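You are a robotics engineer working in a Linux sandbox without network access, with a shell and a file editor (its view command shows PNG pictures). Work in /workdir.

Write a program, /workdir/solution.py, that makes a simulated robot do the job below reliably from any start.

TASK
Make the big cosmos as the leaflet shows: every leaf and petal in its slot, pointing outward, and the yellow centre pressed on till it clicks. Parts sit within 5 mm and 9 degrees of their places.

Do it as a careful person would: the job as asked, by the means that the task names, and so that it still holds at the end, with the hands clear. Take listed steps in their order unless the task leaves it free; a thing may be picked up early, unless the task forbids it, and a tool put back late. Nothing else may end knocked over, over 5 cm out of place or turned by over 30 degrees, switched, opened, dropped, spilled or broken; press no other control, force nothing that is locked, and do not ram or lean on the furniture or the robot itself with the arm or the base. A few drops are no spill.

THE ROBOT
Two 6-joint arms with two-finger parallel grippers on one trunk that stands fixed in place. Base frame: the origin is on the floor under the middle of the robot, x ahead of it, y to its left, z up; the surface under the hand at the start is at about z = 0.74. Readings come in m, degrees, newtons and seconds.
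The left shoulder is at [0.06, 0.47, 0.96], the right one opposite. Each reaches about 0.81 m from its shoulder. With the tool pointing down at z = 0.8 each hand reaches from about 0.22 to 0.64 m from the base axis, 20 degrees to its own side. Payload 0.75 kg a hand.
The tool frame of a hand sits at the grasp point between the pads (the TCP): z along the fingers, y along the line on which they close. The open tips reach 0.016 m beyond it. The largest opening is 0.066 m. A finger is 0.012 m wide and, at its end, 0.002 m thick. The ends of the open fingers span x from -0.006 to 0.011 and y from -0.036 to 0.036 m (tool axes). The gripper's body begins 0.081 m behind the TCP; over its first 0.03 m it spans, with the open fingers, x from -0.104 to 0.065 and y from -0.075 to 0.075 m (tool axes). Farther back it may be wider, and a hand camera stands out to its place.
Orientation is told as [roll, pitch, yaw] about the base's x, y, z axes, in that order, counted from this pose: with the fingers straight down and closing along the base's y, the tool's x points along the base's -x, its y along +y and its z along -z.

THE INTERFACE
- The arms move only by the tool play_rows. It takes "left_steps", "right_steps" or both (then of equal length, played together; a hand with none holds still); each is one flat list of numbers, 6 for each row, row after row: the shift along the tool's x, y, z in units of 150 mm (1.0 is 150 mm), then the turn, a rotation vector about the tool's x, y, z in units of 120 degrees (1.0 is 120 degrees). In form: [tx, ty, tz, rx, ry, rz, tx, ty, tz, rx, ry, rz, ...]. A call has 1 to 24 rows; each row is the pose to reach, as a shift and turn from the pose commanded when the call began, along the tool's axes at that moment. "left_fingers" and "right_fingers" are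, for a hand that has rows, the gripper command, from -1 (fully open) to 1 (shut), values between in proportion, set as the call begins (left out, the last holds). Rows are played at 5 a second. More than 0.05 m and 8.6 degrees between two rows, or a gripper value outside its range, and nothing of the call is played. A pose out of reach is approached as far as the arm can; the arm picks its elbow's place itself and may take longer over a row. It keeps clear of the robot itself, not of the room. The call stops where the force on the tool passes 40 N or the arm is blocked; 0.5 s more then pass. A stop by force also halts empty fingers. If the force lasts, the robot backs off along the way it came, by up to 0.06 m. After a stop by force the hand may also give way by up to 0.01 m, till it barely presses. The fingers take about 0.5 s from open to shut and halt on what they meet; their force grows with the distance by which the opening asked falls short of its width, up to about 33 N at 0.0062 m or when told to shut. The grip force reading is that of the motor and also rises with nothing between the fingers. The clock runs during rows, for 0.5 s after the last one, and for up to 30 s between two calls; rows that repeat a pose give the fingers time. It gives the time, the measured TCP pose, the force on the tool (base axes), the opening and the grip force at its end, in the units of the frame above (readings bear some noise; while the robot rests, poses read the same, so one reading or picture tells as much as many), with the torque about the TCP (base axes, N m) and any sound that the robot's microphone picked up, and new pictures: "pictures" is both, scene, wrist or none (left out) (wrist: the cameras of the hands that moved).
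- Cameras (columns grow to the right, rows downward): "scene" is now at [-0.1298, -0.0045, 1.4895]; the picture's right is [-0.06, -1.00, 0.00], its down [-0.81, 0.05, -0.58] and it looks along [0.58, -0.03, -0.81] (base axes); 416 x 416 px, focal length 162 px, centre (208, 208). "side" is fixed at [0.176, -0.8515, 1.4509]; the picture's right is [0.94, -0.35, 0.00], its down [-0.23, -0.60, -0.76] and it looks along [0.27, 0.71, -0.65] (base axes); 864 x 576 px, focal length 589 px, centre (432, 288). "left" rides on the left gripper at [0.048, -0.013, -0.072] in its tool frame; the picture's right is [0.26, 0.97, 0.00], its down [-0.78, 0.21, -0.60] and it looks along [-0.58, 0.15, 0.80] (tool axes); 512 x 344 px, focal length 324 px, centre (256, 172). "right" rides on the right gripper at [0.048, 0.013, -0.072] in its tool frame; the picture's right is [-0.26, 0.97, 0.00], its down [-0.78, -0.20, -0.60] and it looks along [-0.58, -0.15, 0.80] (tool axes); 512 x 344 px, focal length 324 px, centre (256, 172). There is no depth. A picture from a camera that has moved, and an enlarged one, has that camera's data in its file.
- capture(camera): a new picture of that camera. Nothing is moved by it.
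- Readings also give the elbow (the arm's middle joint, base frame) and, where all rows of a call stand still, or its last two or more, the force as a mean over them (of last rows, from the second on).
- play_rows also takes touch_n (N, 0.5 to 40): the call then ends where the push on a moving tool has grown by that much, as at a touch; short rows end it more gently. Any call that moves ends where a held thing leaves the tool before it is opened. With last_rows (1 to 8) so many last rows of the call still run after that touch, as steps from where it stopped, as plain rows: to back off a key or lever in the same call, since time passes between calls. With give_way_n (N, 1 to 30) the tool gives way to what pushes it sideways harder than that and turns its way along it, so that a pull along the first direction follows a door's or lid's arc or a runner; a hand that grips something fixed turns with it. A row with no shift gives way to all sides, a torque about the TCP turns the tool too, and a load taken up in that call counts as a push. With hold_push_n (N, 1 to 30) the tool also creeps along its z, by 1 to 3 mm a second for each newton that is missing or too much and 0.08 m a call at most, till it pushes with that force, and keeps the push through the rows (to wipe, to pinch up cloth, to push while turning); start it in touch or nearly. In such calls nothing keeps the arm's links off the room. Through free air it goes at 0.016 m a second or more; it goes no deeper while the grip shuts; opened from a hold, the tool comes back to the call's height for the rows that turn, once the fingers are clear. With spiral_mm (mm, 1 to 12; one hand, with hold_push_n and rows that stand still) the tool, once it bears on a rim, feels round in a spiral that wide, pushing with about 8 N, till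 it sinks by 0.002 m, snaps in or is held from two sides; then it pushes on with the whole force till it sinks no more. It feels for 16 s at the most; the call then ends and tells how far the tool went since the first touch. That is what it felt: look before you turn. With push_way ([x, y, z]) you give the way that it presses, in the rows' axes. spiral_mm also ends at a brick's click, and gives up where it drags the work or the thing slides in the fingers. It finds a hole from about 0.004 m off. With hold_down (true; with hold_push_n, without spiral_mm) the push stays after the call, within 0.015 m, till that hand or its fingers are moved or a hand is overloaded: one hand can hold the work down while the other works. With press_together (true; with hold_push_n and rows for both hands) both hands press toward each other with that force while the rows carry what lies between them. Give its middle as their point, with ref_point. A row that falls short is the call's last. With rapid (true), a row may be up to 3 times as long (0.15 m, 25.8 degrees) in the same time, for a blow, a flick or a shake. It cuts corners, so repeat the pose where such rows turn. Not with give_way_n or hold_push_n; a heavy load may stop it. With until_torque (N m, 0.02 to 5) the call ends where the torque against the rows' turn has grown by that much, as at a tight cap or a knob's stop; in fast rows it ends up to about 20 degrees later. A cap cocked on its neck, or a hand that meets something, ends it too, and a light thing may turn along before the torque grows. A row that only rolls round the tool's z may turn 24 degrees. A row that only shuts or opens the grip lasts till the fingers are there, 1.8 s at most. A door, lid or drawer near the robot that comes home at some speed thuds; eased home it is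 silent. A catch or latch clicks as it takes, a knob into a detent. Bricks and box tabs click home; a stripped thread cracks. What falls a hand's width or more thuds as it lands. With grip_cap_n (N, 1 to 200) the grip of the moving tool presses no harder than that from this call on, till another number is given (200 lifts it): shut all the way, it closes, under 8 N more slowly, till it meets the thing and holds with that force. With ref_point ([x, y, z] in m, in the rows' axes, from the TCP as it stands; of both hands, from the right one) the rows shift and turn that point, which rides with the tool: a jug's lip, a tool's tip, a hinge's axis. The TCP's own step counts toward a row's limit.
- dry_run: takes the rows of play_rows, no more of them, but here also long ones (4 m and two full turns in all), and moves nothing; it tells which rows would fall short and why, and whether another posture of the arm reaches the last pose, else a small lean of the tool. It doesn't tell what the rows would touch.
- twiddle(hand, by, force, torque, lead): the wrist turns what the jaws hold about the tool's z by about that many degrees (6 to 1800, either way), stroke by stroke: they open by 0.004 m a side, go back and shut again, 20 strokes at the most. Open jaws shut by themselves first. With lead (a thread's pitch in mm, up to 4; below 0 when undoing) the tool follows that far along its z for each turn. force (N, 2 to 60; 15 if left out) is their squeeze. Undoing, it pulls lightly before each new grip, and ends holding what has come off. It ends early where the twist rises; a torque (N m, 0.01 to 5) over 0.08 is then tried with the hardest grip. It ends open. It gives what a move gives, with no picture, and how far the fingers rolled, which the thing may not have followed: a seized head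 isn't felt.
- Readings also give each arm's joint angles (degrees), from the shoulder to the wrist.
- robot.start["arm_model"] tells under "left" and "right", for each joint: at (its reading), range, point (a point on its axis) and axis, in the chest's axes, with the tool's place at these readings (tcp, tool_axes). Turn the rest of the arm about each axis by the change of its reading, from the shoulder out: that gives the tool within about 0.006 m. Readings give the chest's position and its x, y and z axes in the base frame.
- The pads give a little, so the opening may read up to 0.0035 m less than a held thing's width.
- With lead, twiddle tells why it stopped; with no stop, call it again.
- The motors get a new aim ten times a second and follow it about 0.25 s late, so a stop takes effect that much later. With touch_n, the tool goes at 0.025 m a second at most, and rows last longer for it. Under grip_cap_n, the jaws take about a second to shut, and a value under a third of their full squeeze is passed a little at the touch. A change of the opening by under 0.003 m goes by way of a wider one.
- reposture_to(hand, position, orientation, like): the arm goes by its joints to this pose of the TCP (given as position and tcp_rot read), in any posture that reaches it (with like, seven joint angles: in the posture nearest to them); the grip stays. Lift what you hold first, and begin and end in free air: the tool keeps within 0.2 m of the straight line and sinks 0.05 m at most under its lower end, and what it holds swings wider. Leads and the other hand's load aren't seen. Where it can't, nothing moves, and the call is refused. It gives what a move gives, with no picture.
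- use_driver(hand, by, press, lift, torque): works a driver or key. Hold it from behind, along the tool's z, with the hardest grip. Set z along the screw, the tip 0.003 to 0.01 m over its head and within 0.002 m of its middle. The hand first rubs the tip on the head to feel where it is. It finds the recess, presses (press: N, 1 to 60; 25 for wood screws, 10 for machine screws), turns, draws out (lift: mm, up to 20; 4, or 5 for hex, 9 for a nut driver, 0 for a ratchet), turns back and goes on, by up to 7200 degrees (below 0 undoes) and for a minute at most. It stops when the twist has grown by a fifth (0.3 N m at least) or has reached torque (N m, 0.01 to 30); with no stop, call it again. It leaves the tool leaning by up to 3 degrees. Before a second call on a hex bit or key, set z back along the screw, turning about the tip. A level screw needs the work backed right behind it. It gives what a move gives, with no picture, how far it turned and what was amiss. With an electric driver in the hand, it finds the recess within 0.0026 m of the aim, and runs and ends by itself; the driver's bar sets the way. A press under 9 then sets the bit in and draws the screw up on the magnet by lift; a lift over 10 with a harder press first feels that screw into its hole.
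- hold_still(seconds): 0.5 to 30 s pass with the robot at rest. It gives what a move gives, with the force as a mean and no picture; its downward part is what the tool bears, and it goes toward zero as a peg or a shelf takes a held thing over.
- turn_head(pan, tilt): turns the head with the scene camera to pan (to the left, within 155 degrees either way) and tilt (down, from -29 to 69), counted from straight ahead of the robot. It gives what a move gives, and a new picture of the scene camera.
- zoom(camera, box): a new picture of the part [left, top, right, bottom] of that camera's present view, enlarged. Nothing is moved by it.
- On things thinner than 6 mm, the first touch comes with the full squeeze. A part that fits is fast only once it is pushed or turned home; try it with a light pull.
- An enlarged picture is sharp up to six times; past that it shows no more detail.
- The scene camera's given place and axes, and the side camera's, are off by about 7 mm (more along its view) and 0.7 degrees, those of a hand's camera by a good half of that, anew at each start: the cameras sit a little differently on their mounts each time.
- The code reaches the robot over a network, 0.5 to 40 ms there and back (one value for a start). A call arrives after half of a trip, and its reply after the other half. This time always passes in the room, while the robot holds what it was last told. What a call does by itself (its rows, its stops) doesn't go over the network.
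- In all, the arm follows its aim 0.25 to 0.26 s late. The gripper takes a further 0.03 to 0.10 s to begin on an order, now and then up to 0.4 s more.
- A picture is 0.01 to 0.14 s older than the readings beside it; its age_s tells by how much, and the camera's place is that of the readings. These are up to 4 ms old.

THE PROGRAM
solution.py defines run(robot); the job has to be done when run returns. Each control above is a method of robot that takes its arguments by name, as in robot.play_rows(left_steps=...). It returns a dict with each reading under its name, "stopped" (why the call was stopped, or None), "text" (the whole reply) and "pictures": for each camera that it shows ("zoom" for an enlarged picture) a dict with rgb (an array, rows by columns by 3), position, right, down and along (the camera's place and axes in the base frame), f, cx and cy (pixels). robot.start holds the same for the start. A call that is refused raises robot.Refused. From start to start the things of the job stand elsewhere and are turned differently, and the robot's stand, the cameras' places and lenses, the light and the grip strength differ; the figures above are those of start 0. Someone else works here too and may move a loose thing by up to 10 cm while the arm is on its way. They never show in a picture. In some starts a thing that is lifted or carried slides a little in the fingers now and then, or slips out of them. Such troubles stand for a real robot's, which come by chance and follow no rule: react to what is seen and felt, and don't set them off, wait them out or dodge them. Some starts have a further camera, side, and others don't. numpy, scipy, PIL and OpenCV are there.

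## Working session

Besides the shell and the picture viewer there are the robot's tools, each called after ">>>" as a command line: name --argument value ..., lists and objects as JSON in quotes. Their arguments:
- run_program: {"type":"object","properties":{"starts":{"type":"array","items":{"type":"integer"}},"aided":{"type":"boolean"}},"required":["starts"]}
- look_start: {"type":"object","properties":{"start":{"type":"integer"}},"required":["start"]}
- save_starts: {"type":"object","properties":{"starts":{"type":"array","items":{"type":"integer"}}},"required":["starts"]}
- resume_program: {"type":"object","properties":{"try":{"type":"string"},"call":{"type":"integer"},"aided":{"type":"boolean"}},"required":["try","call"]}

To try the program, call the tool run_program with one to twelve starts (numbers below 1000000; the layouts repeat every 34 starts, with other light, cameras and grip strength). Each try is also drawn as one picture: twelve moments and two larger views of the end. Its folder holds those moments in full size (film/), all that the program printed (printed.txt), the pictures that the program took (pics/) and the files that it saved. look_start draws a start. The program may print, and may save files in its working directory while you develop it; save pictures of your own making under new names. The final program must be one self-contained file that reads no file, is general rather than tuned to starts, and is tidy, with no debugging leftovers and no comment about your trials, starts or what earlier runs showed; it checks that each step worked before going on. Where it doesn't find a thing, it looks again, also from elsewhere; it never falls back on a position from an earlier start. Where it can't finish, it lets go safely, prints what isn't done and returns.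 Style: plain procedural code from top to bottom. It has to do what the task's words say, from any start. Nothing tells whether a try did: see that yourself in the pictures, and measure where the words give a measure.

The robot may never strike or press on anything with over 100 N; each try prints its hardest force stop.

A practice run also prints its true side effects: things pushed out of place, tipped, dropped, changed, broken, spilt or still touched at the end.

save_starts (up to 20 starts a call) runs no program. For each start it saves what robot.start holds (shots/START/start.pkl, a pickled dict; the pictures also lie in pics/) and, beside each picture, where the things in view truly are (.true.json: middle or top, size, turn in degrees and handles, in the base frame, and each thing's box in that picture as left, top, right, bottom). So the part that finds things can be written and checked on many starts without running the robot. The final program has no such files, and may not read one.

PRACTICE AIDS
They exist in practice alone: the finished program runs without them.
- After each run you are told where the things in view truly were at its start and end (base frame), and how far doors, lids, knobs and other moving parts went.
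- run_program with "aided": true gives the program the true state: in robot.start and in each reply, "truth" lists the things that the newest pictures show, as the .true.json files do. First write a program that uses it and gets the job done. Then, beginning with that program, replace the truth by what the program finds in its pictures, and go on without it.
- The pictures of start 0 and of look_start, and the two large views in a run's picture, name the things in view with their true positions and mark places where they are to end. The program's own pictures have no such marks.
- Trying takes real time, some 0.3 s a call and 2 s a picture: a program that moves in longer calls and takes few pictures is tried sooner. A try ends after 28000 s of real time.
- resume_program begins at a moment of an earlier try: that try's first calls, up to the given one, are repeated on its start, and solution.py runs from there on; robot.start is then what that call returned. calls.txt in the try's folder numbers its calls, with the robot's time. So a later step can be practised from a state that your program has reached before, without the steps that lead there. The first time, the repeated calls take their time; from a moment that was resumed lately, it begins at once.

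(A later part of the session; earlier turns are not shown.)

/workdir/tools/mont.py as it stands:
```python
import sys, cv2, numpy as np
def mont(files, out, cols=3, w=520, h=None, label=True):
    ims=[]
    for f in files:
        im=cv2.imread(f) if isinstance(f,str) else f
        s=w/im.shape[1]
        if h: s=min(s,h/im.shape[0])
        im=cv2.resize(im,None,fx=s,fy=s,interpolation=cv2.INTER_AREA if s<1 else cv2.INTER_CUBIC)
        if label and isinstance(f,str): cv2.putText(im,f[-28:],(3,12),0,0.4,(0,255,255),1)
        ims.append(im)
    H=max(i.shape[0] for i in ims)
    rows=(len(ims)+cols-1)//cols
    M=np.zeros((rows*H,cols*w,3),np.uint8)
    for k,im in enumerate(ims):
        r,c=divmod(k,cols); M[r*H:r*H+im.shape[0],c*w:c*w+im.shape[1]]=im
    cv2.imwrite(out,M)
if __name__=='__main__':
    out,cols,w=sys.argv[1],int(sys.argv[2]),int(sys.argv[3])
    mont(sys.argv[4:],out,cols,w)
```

View /workdir/tmp/a.png

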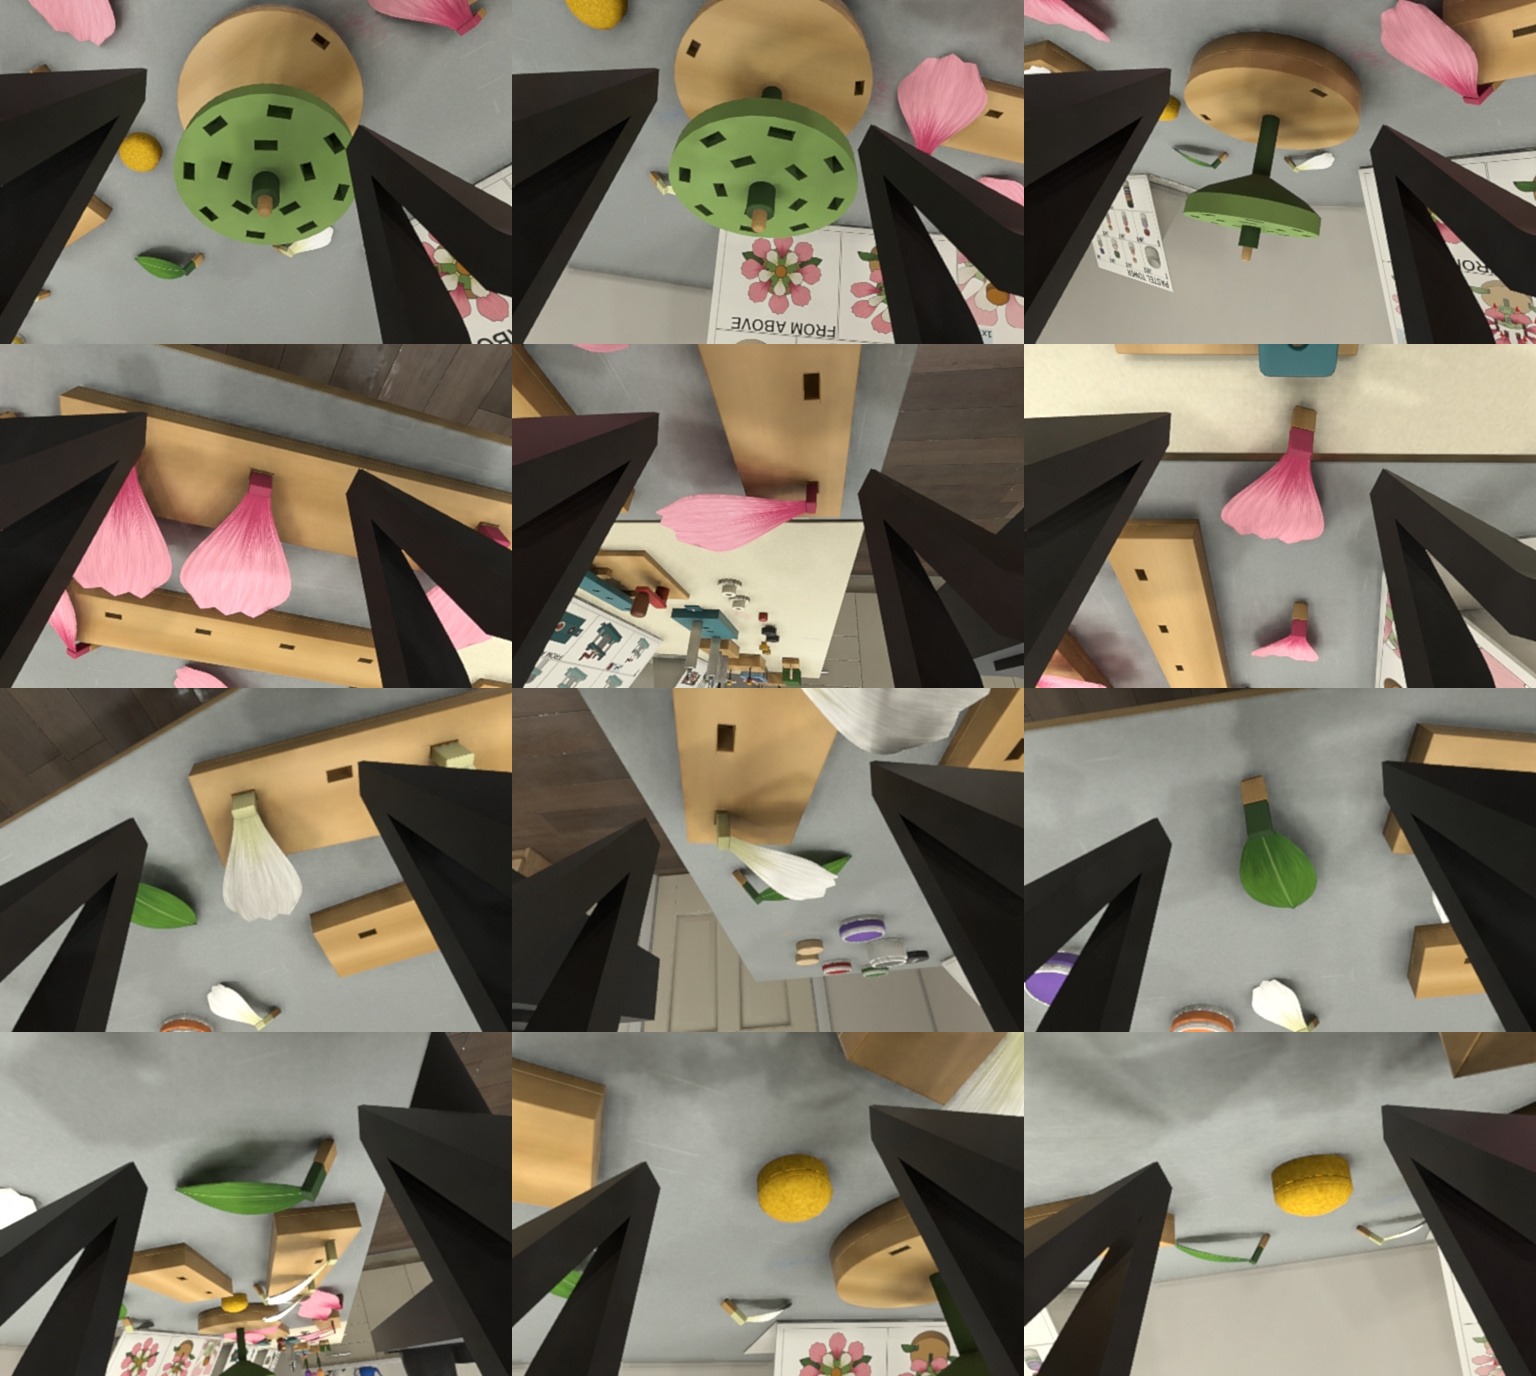

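```bash
cd /workdir; cat tools/top.py; cat > tools/top2.py <<'E'
import sys,pickle,json,numpy as np,cv2
sys.path.insert(0,'/workdir/tools')
from mont import mont
ims=[]
k=380
for s in map(int,sys.argv[1:]):
    d=pickle.load(open(f'/workdir/shots/{s}/start.pkl','rb')); p=d['pictures']['side']
    X,Y=np.meshgrid(np.arange(.78,.22,-1/k),np.arange(.66,-.66,-1/k),indexing='ij')
    Q=np.stack([X,Y,0*X+.75],-1)-p['position']; z=Q@p['along']
    im=cv2.remap(p['rgb'][...,::-1].copy(),(Q@p['right']/z*p['f']+p['cx']).astype('f4'),(Q@p['down']/z*p['f']+p['cy']).astype('f4'),cv2.INTER_LINEAR)
    uv=lambda x,y:(int((.66-y)*k),int((.78-x)*k))
    for sy in (.47,-.47): cv2.circle(im,uv(.06,sy),int(.59*k),(255,255,0),1)
    for t in json.load(open(f'/workdir/shots/{s}/pics/000_scene.true.json'))['things']:
        x,y,_=t['centre']; a=np.radians(t['yaw'])
        if 'stand' in t['name']: cv2.circle(im,uv(x,y),int(.075*k),(0,0,255),1); continue
        L=t['size'][0]/2; c={'l':(255,0,255),'s':(255,255,255),'c':(0,255,0)}[t['name'][0]]
        cv2.arrowedLine(im,uv(x-L*np.cos(a),y-L*np.sin(a)),uv(x+L*np.cos(a),y+L*np.sin(a)),c,1,tipLength=.3)
    cv2.putText(im,str(s),(4,20),0,.7,(0,255,255),2); ims.append(im)
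mont(ims,'/workdir/tmp/a.png',3,502)
E
python tools/top2.py $(seq 0 19)
```

```text
import numpy as np,cv2,pickle,sys
sys.path.insert(0,'tools')
from mont import mont
ims=[]
for s in range(20):
    d=pickle.load(open(f'shots/{s}/start.pkl','rb'))
    c=d['pictures']['side'] if 'side' in d['pictures'] else d['pictures']['scene']
    X,Y=np.meshgrid(np.linspace(0.8,0.2,300),np.linspace(0.7,-0.7,700),indexing='ij')
    P=np.stack([X,Y,np.full_like(X,0.755)],-1)-c['position']
    z=P@c['along']; u=P@c['right']/z*c['f']+c['cx']; v=P@c['down']/z*c['f']+c['cy']
    im=cv2.remap(c['rgb'][...,::-1].copy(),u.astype('f4'),v.astype('f4'),cv2.INTER_LINEAR)
    cv2.putText(im,str(s),(5,20),0,0.7,(0,255,255),2)
    ims.append(im)
mont(ims[:10],'tmp/a.png',2,700); mont(ims[10:],'tmp/b.png',2,700)
```

View /workdir/tmp/a.png

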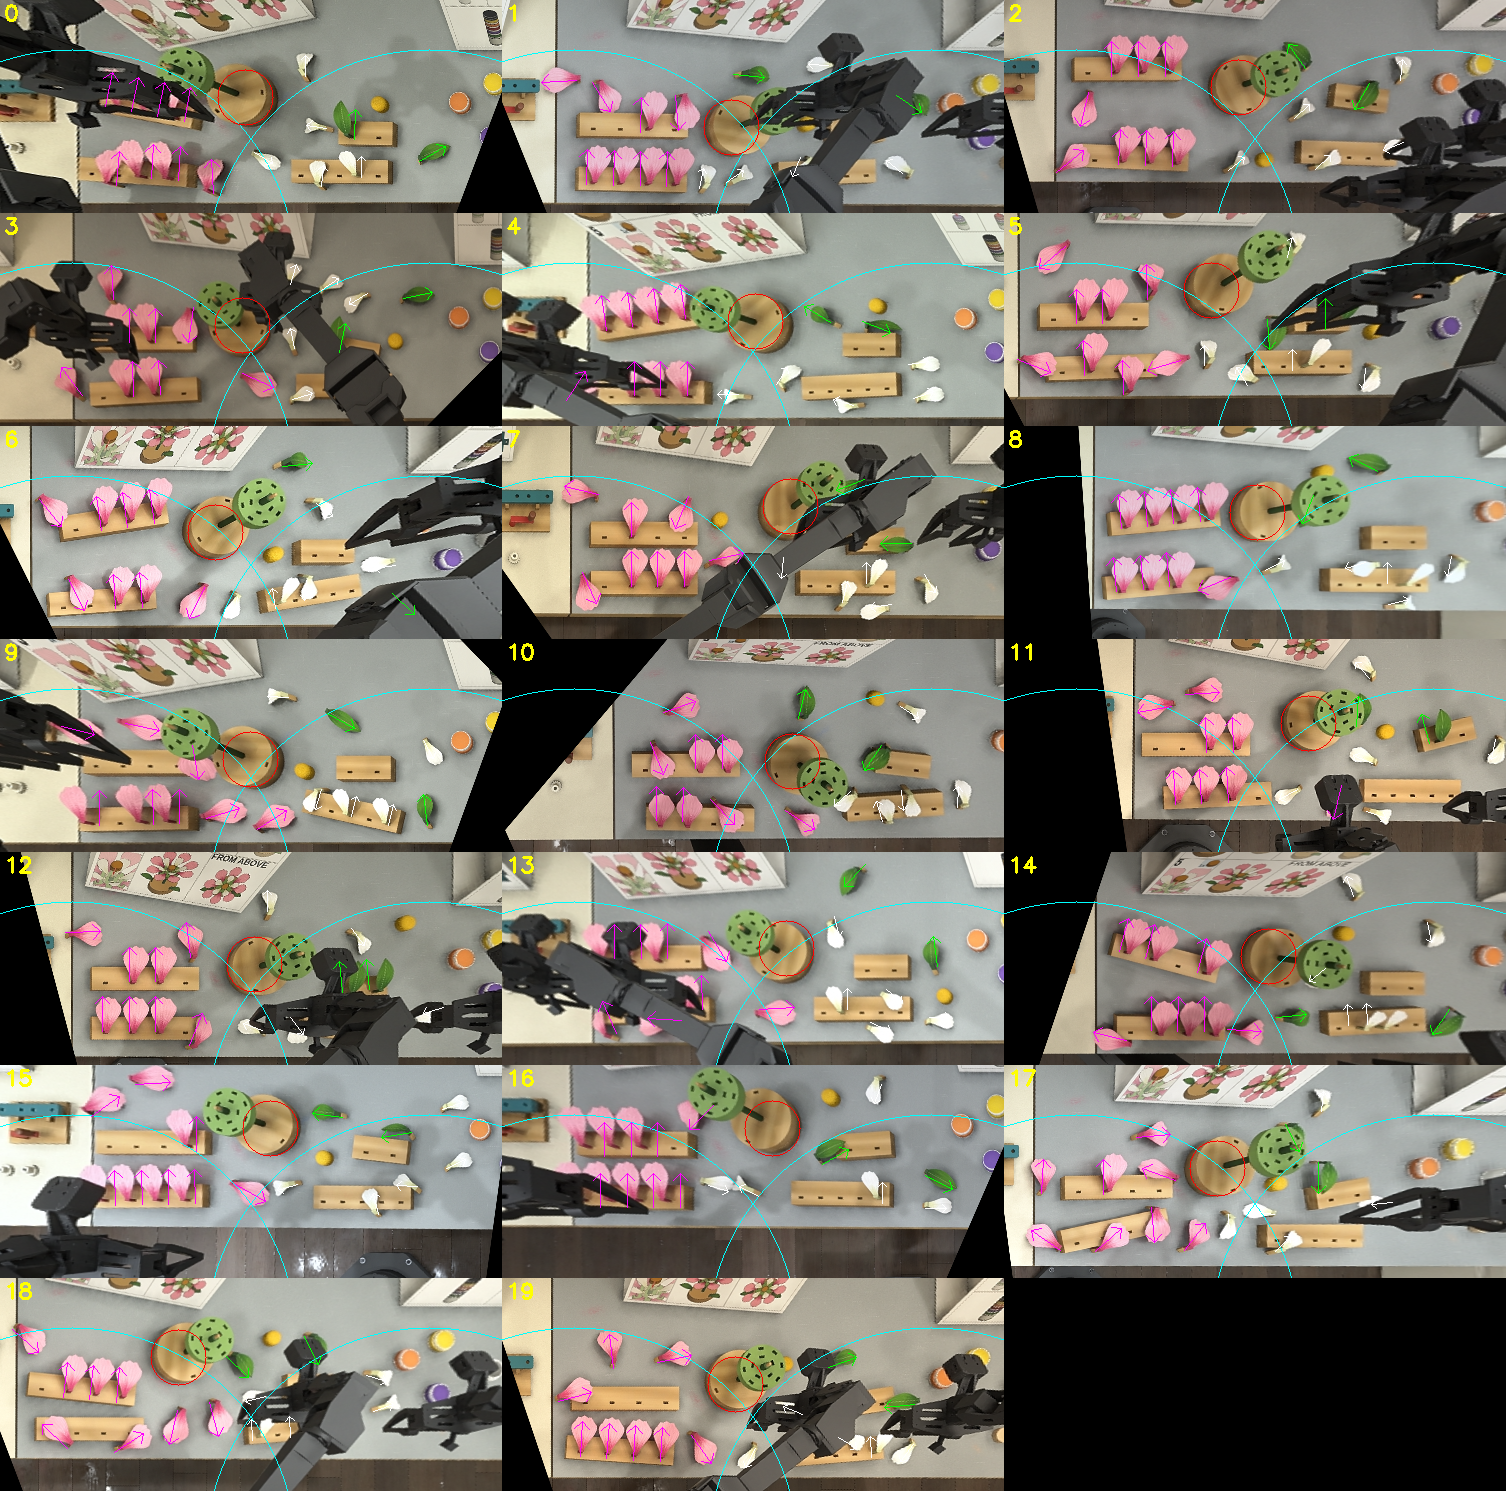

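```bash
cd /workdir; cat dev/cal4.py; python - <<'E'
import sys,pickle; sys.path.insert(0,'/workdir/tools')
from mont import mont
L=pickle.load(open('/workdir/dev/log9.pkl','rb'))
print([(L[i]['zoom']['rgb'].shape,round(L[i]['zoom']['f'])) for i in (8,21,29)])
mont([L[i]['zoom']['rgb'][...,::-1].copy() for i in (8,11,14,16,21,23,25,27,29)],'/workdir/tmp/a.png',3,560)
E
```

```text
exec(open('/workdir/dev/cal2.py').read().split("if __name__=='__main__'")[0])
from scipy.sparse import lil_matrix
kind=sys.argv[1]
KP={'L':{9:(191,39,149,207),10:(166,65,130,166),11:(213,105,35,113),12:(75,66,237,120),13:(197,139,61,54),15:(192,29,155,177),16:(204,126,50,47),17:(168,168,134,11),14:(178,44,140,142)},
'S':{18:(140,52,169,202),19:(135,48,143,202),20:(218,72,81,155),21:(91,92,251,146),22:(198,124,63,107),24:(213,113,58,79),25:(175,138,106,9),26:(110,128,243,35)},
'G':{27:(134,70,175,161),28:(129,50,170,198),29:(225,102,69,95),30:(103,134,265,57),31:(202,146,69,25)}}[kind]
SIZE={'L':(91,64,47),'S':(55,40,56),'G':(80,40,54)}[kind]
TR={'Lup':([.335,.398,.767],1,4),'Llie':([.539,.455,.742],-104,27),'Sup':([.317,-.369,.772],-13,4),'Slie':([.489,-.468,.742],-151,47),'Glie':([.33,-.459,.742],7,34)}
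Lx,Wy,Hz=SIZE
s=np.linspace(0,1,11)
if kind=='G':
    w=np.interp(s,[0,.15,.3,.5,.7,.85,1],[5,12,16,17,14,8,0]); x=2.7+s*(Lx-6); 
    O=np.c_[x,w,27+(Hz-28)*(x-2.7)/(Lx-6)]
else:
    w=np.interp(s,[0,.2,.4,.6,.75,.9,1],[5/Wy*2,.4,.65,.88,.93,.8,.6])*Wy/2*.9; x=2.7+s*(Lx-6)*.9
    O=np.c_[x,w,0*x]; X=Lx-3.3
    O=np.vstack([O,[[X*.98,Wy*.2,0],[X*.96,Wy*.1,0],[X,0,0]]]); O[:,2]=27+(Hz-28)*(O[:,0]-2.7)/(Lx-6)
B=np.array([2.7,5.7,13,28.,1.2])
def boxedges(B,C):
    a,b,ht,hc,ch=B; E=[]
    cs=[(a,b),(-a,b),(-a,-b),(a,-b)]; ns=[(0,1),(-1,0),(0,-1),(1,0)]
    vis=[n[0]*(C[0]-c[0])+n[1]*(C[1]-c[1])>0 for n,c in zip(ns,cs)]
    for i in range(4):
        c,d=cs[i],cs[(i+1)%4]
        if vis[i]!=vis[i-1]: E+=[((*c,ch+1),(*c,ht-.5),4),((*c,ht+1),(*c,hc-1),5)]
        if vis[i]: E.append(((*c,ht),(*d,ht),4))
        if vis[i] and C[3]: E.append(((*c,ch),(*d,ch),4))
        if not vis[i] and i!=3: E.append(((*c,hc),(*d,hc),4))
    return E
def pmodel(O,B,C):
    E=boxedges(B,C)
    if not C[3]: E=[e for e in E if max(e[0][2],e[1][2])>B[2]-.1]
    for sg in (1,-1):
        Q=O*[1,sg,1]; E+=[(a,b,3) for a,b in zip(Q,Q[1:])]
    P=[];Tn=[]
    for a,b,n in E:
        a,b=np.array(a),np.array(b); t=((np.arange(n)+.5)/n*.9+.05)[:,None]; P.append(a+(b-a)*t); Tn.append(np.tile((b-a)/np.linalg.norm(b-a),(n,1)))
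    return np.vstack(P)/1000,np.vstack(Tn)
ps=[];Ts=[];T0=[];up=[]
for i,k in KP.items():
    p=L[i]['zoom']; im=p['rgb'].astype(float); lg=np.log(im+8); ch=(lg-lg.mean(2,keepdims=True))*250+lg.mean(2,keepdims=True)*(110 if kind=='S' else 40)
    p['_s']=gaussian_filter(ch,(.8,.8,0))
    c,yaw,tilt=TR[L[i]['tag']]; R=rz(D(yaw))@ry(D(tilt)); Wp=pose(R,np.array(c)-R@np.array([Lx/2-2.7,0,Hz/2])/1000)
    T=inv(Wp)@camT(p); T0.append(T); K=np.array([[0,0,B[3]],O[-1]])/1000; uv=np.array(k).reshape(2,2)*1.6
    T=upd(T,least_squares(lambda x:np.r_[(proj(p,upd(T,x),K)-uv).ravel()/3,x[:3]/.04,x[3:]/.005],np.zeros(6)).x)
    ps.append(p);Ts.append(T);up.append(L[i]['tag'].endswith('lie'))
O0=O.copy();B0=B.copy()
for rng in (14,14,10,8,6,4,3,3,2,2):
    Cs=[np.r_[T[:3,3]*1000,u] for T,u in zip(Ts,up)]
    M=[search(p,T,*pmodel(O,B,C),rng) for p,T,C in zip(ps,Ts,Cs)]
    no=O.size
    def res(x):
        O1=O+x[:no].reshape(-1,3)*1000; B1=B+x[no:no+5]*1000; o=[]; pr=[]
        for j,(p,T,C,(e,n,ok)) in enumerate(zip(ps,Ts,Cs,M)):
            U=upd(T,x[no+5+6*j:][:6]); r=(((proj(p,U,pmodel(O1,B1,C)[0])-e)*n).sum(1))[ok]/(rng/5); o.append(np.sign(r)*np.sqrt(np.log1p(r*r)))
            X=U@inv(T0[j]); pr+=[rvec(X[:3,:3])/.04,X[:3,3]/.004]
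        d=np.diff(O1[:11]-O0[:11],2,axis=0)
        cup=O1[:,2]-O0[:,2]
        return np.concatenate(o+pr+[d.ravel()/.7,(O1-O0).ravel()/6,(O1[1:10,0]-O0[1:10,0])/.5,[O1[-1,1]*20,(O1[0,0]-B1[0])*5],(B1-B0)/[.5,.5,2,2,.01]])
    sol=least_squares(res,np.zeros(no+5+6*len(ps)),x_scale=.001,max_nfev=4,diff_step=None)
    O=O+sol.x[:no].reshape(-1,3)*1000;B=B+sol.x[no:no+5]*1000
    Ts=[upd(T,sol.x[no+5+6*j:][:6]) for j,T in enumerate(Ts)]
print(B.round(2));print(O.round(1).tolist()); print('bbox',O[:,0].max()+B[0],2*O[:,1].max(),O[:,2].max())
pickle.dump((O,B,Ts,list(KP)),open(f'/workdir/dev/part_{kind}.pkl','wb'))
mont([draw(p,T,pmodel(O,B,np.r_[T[:3,3]*1000,u])[0]) for p,T,u in zip(ps,Ts,up)],f'/workdir/tmp/{kind}.png',3,520)
[((344, 512, 3), 587), ((344, 512, 3), 729), ((344, 512, 3), 609)]
```

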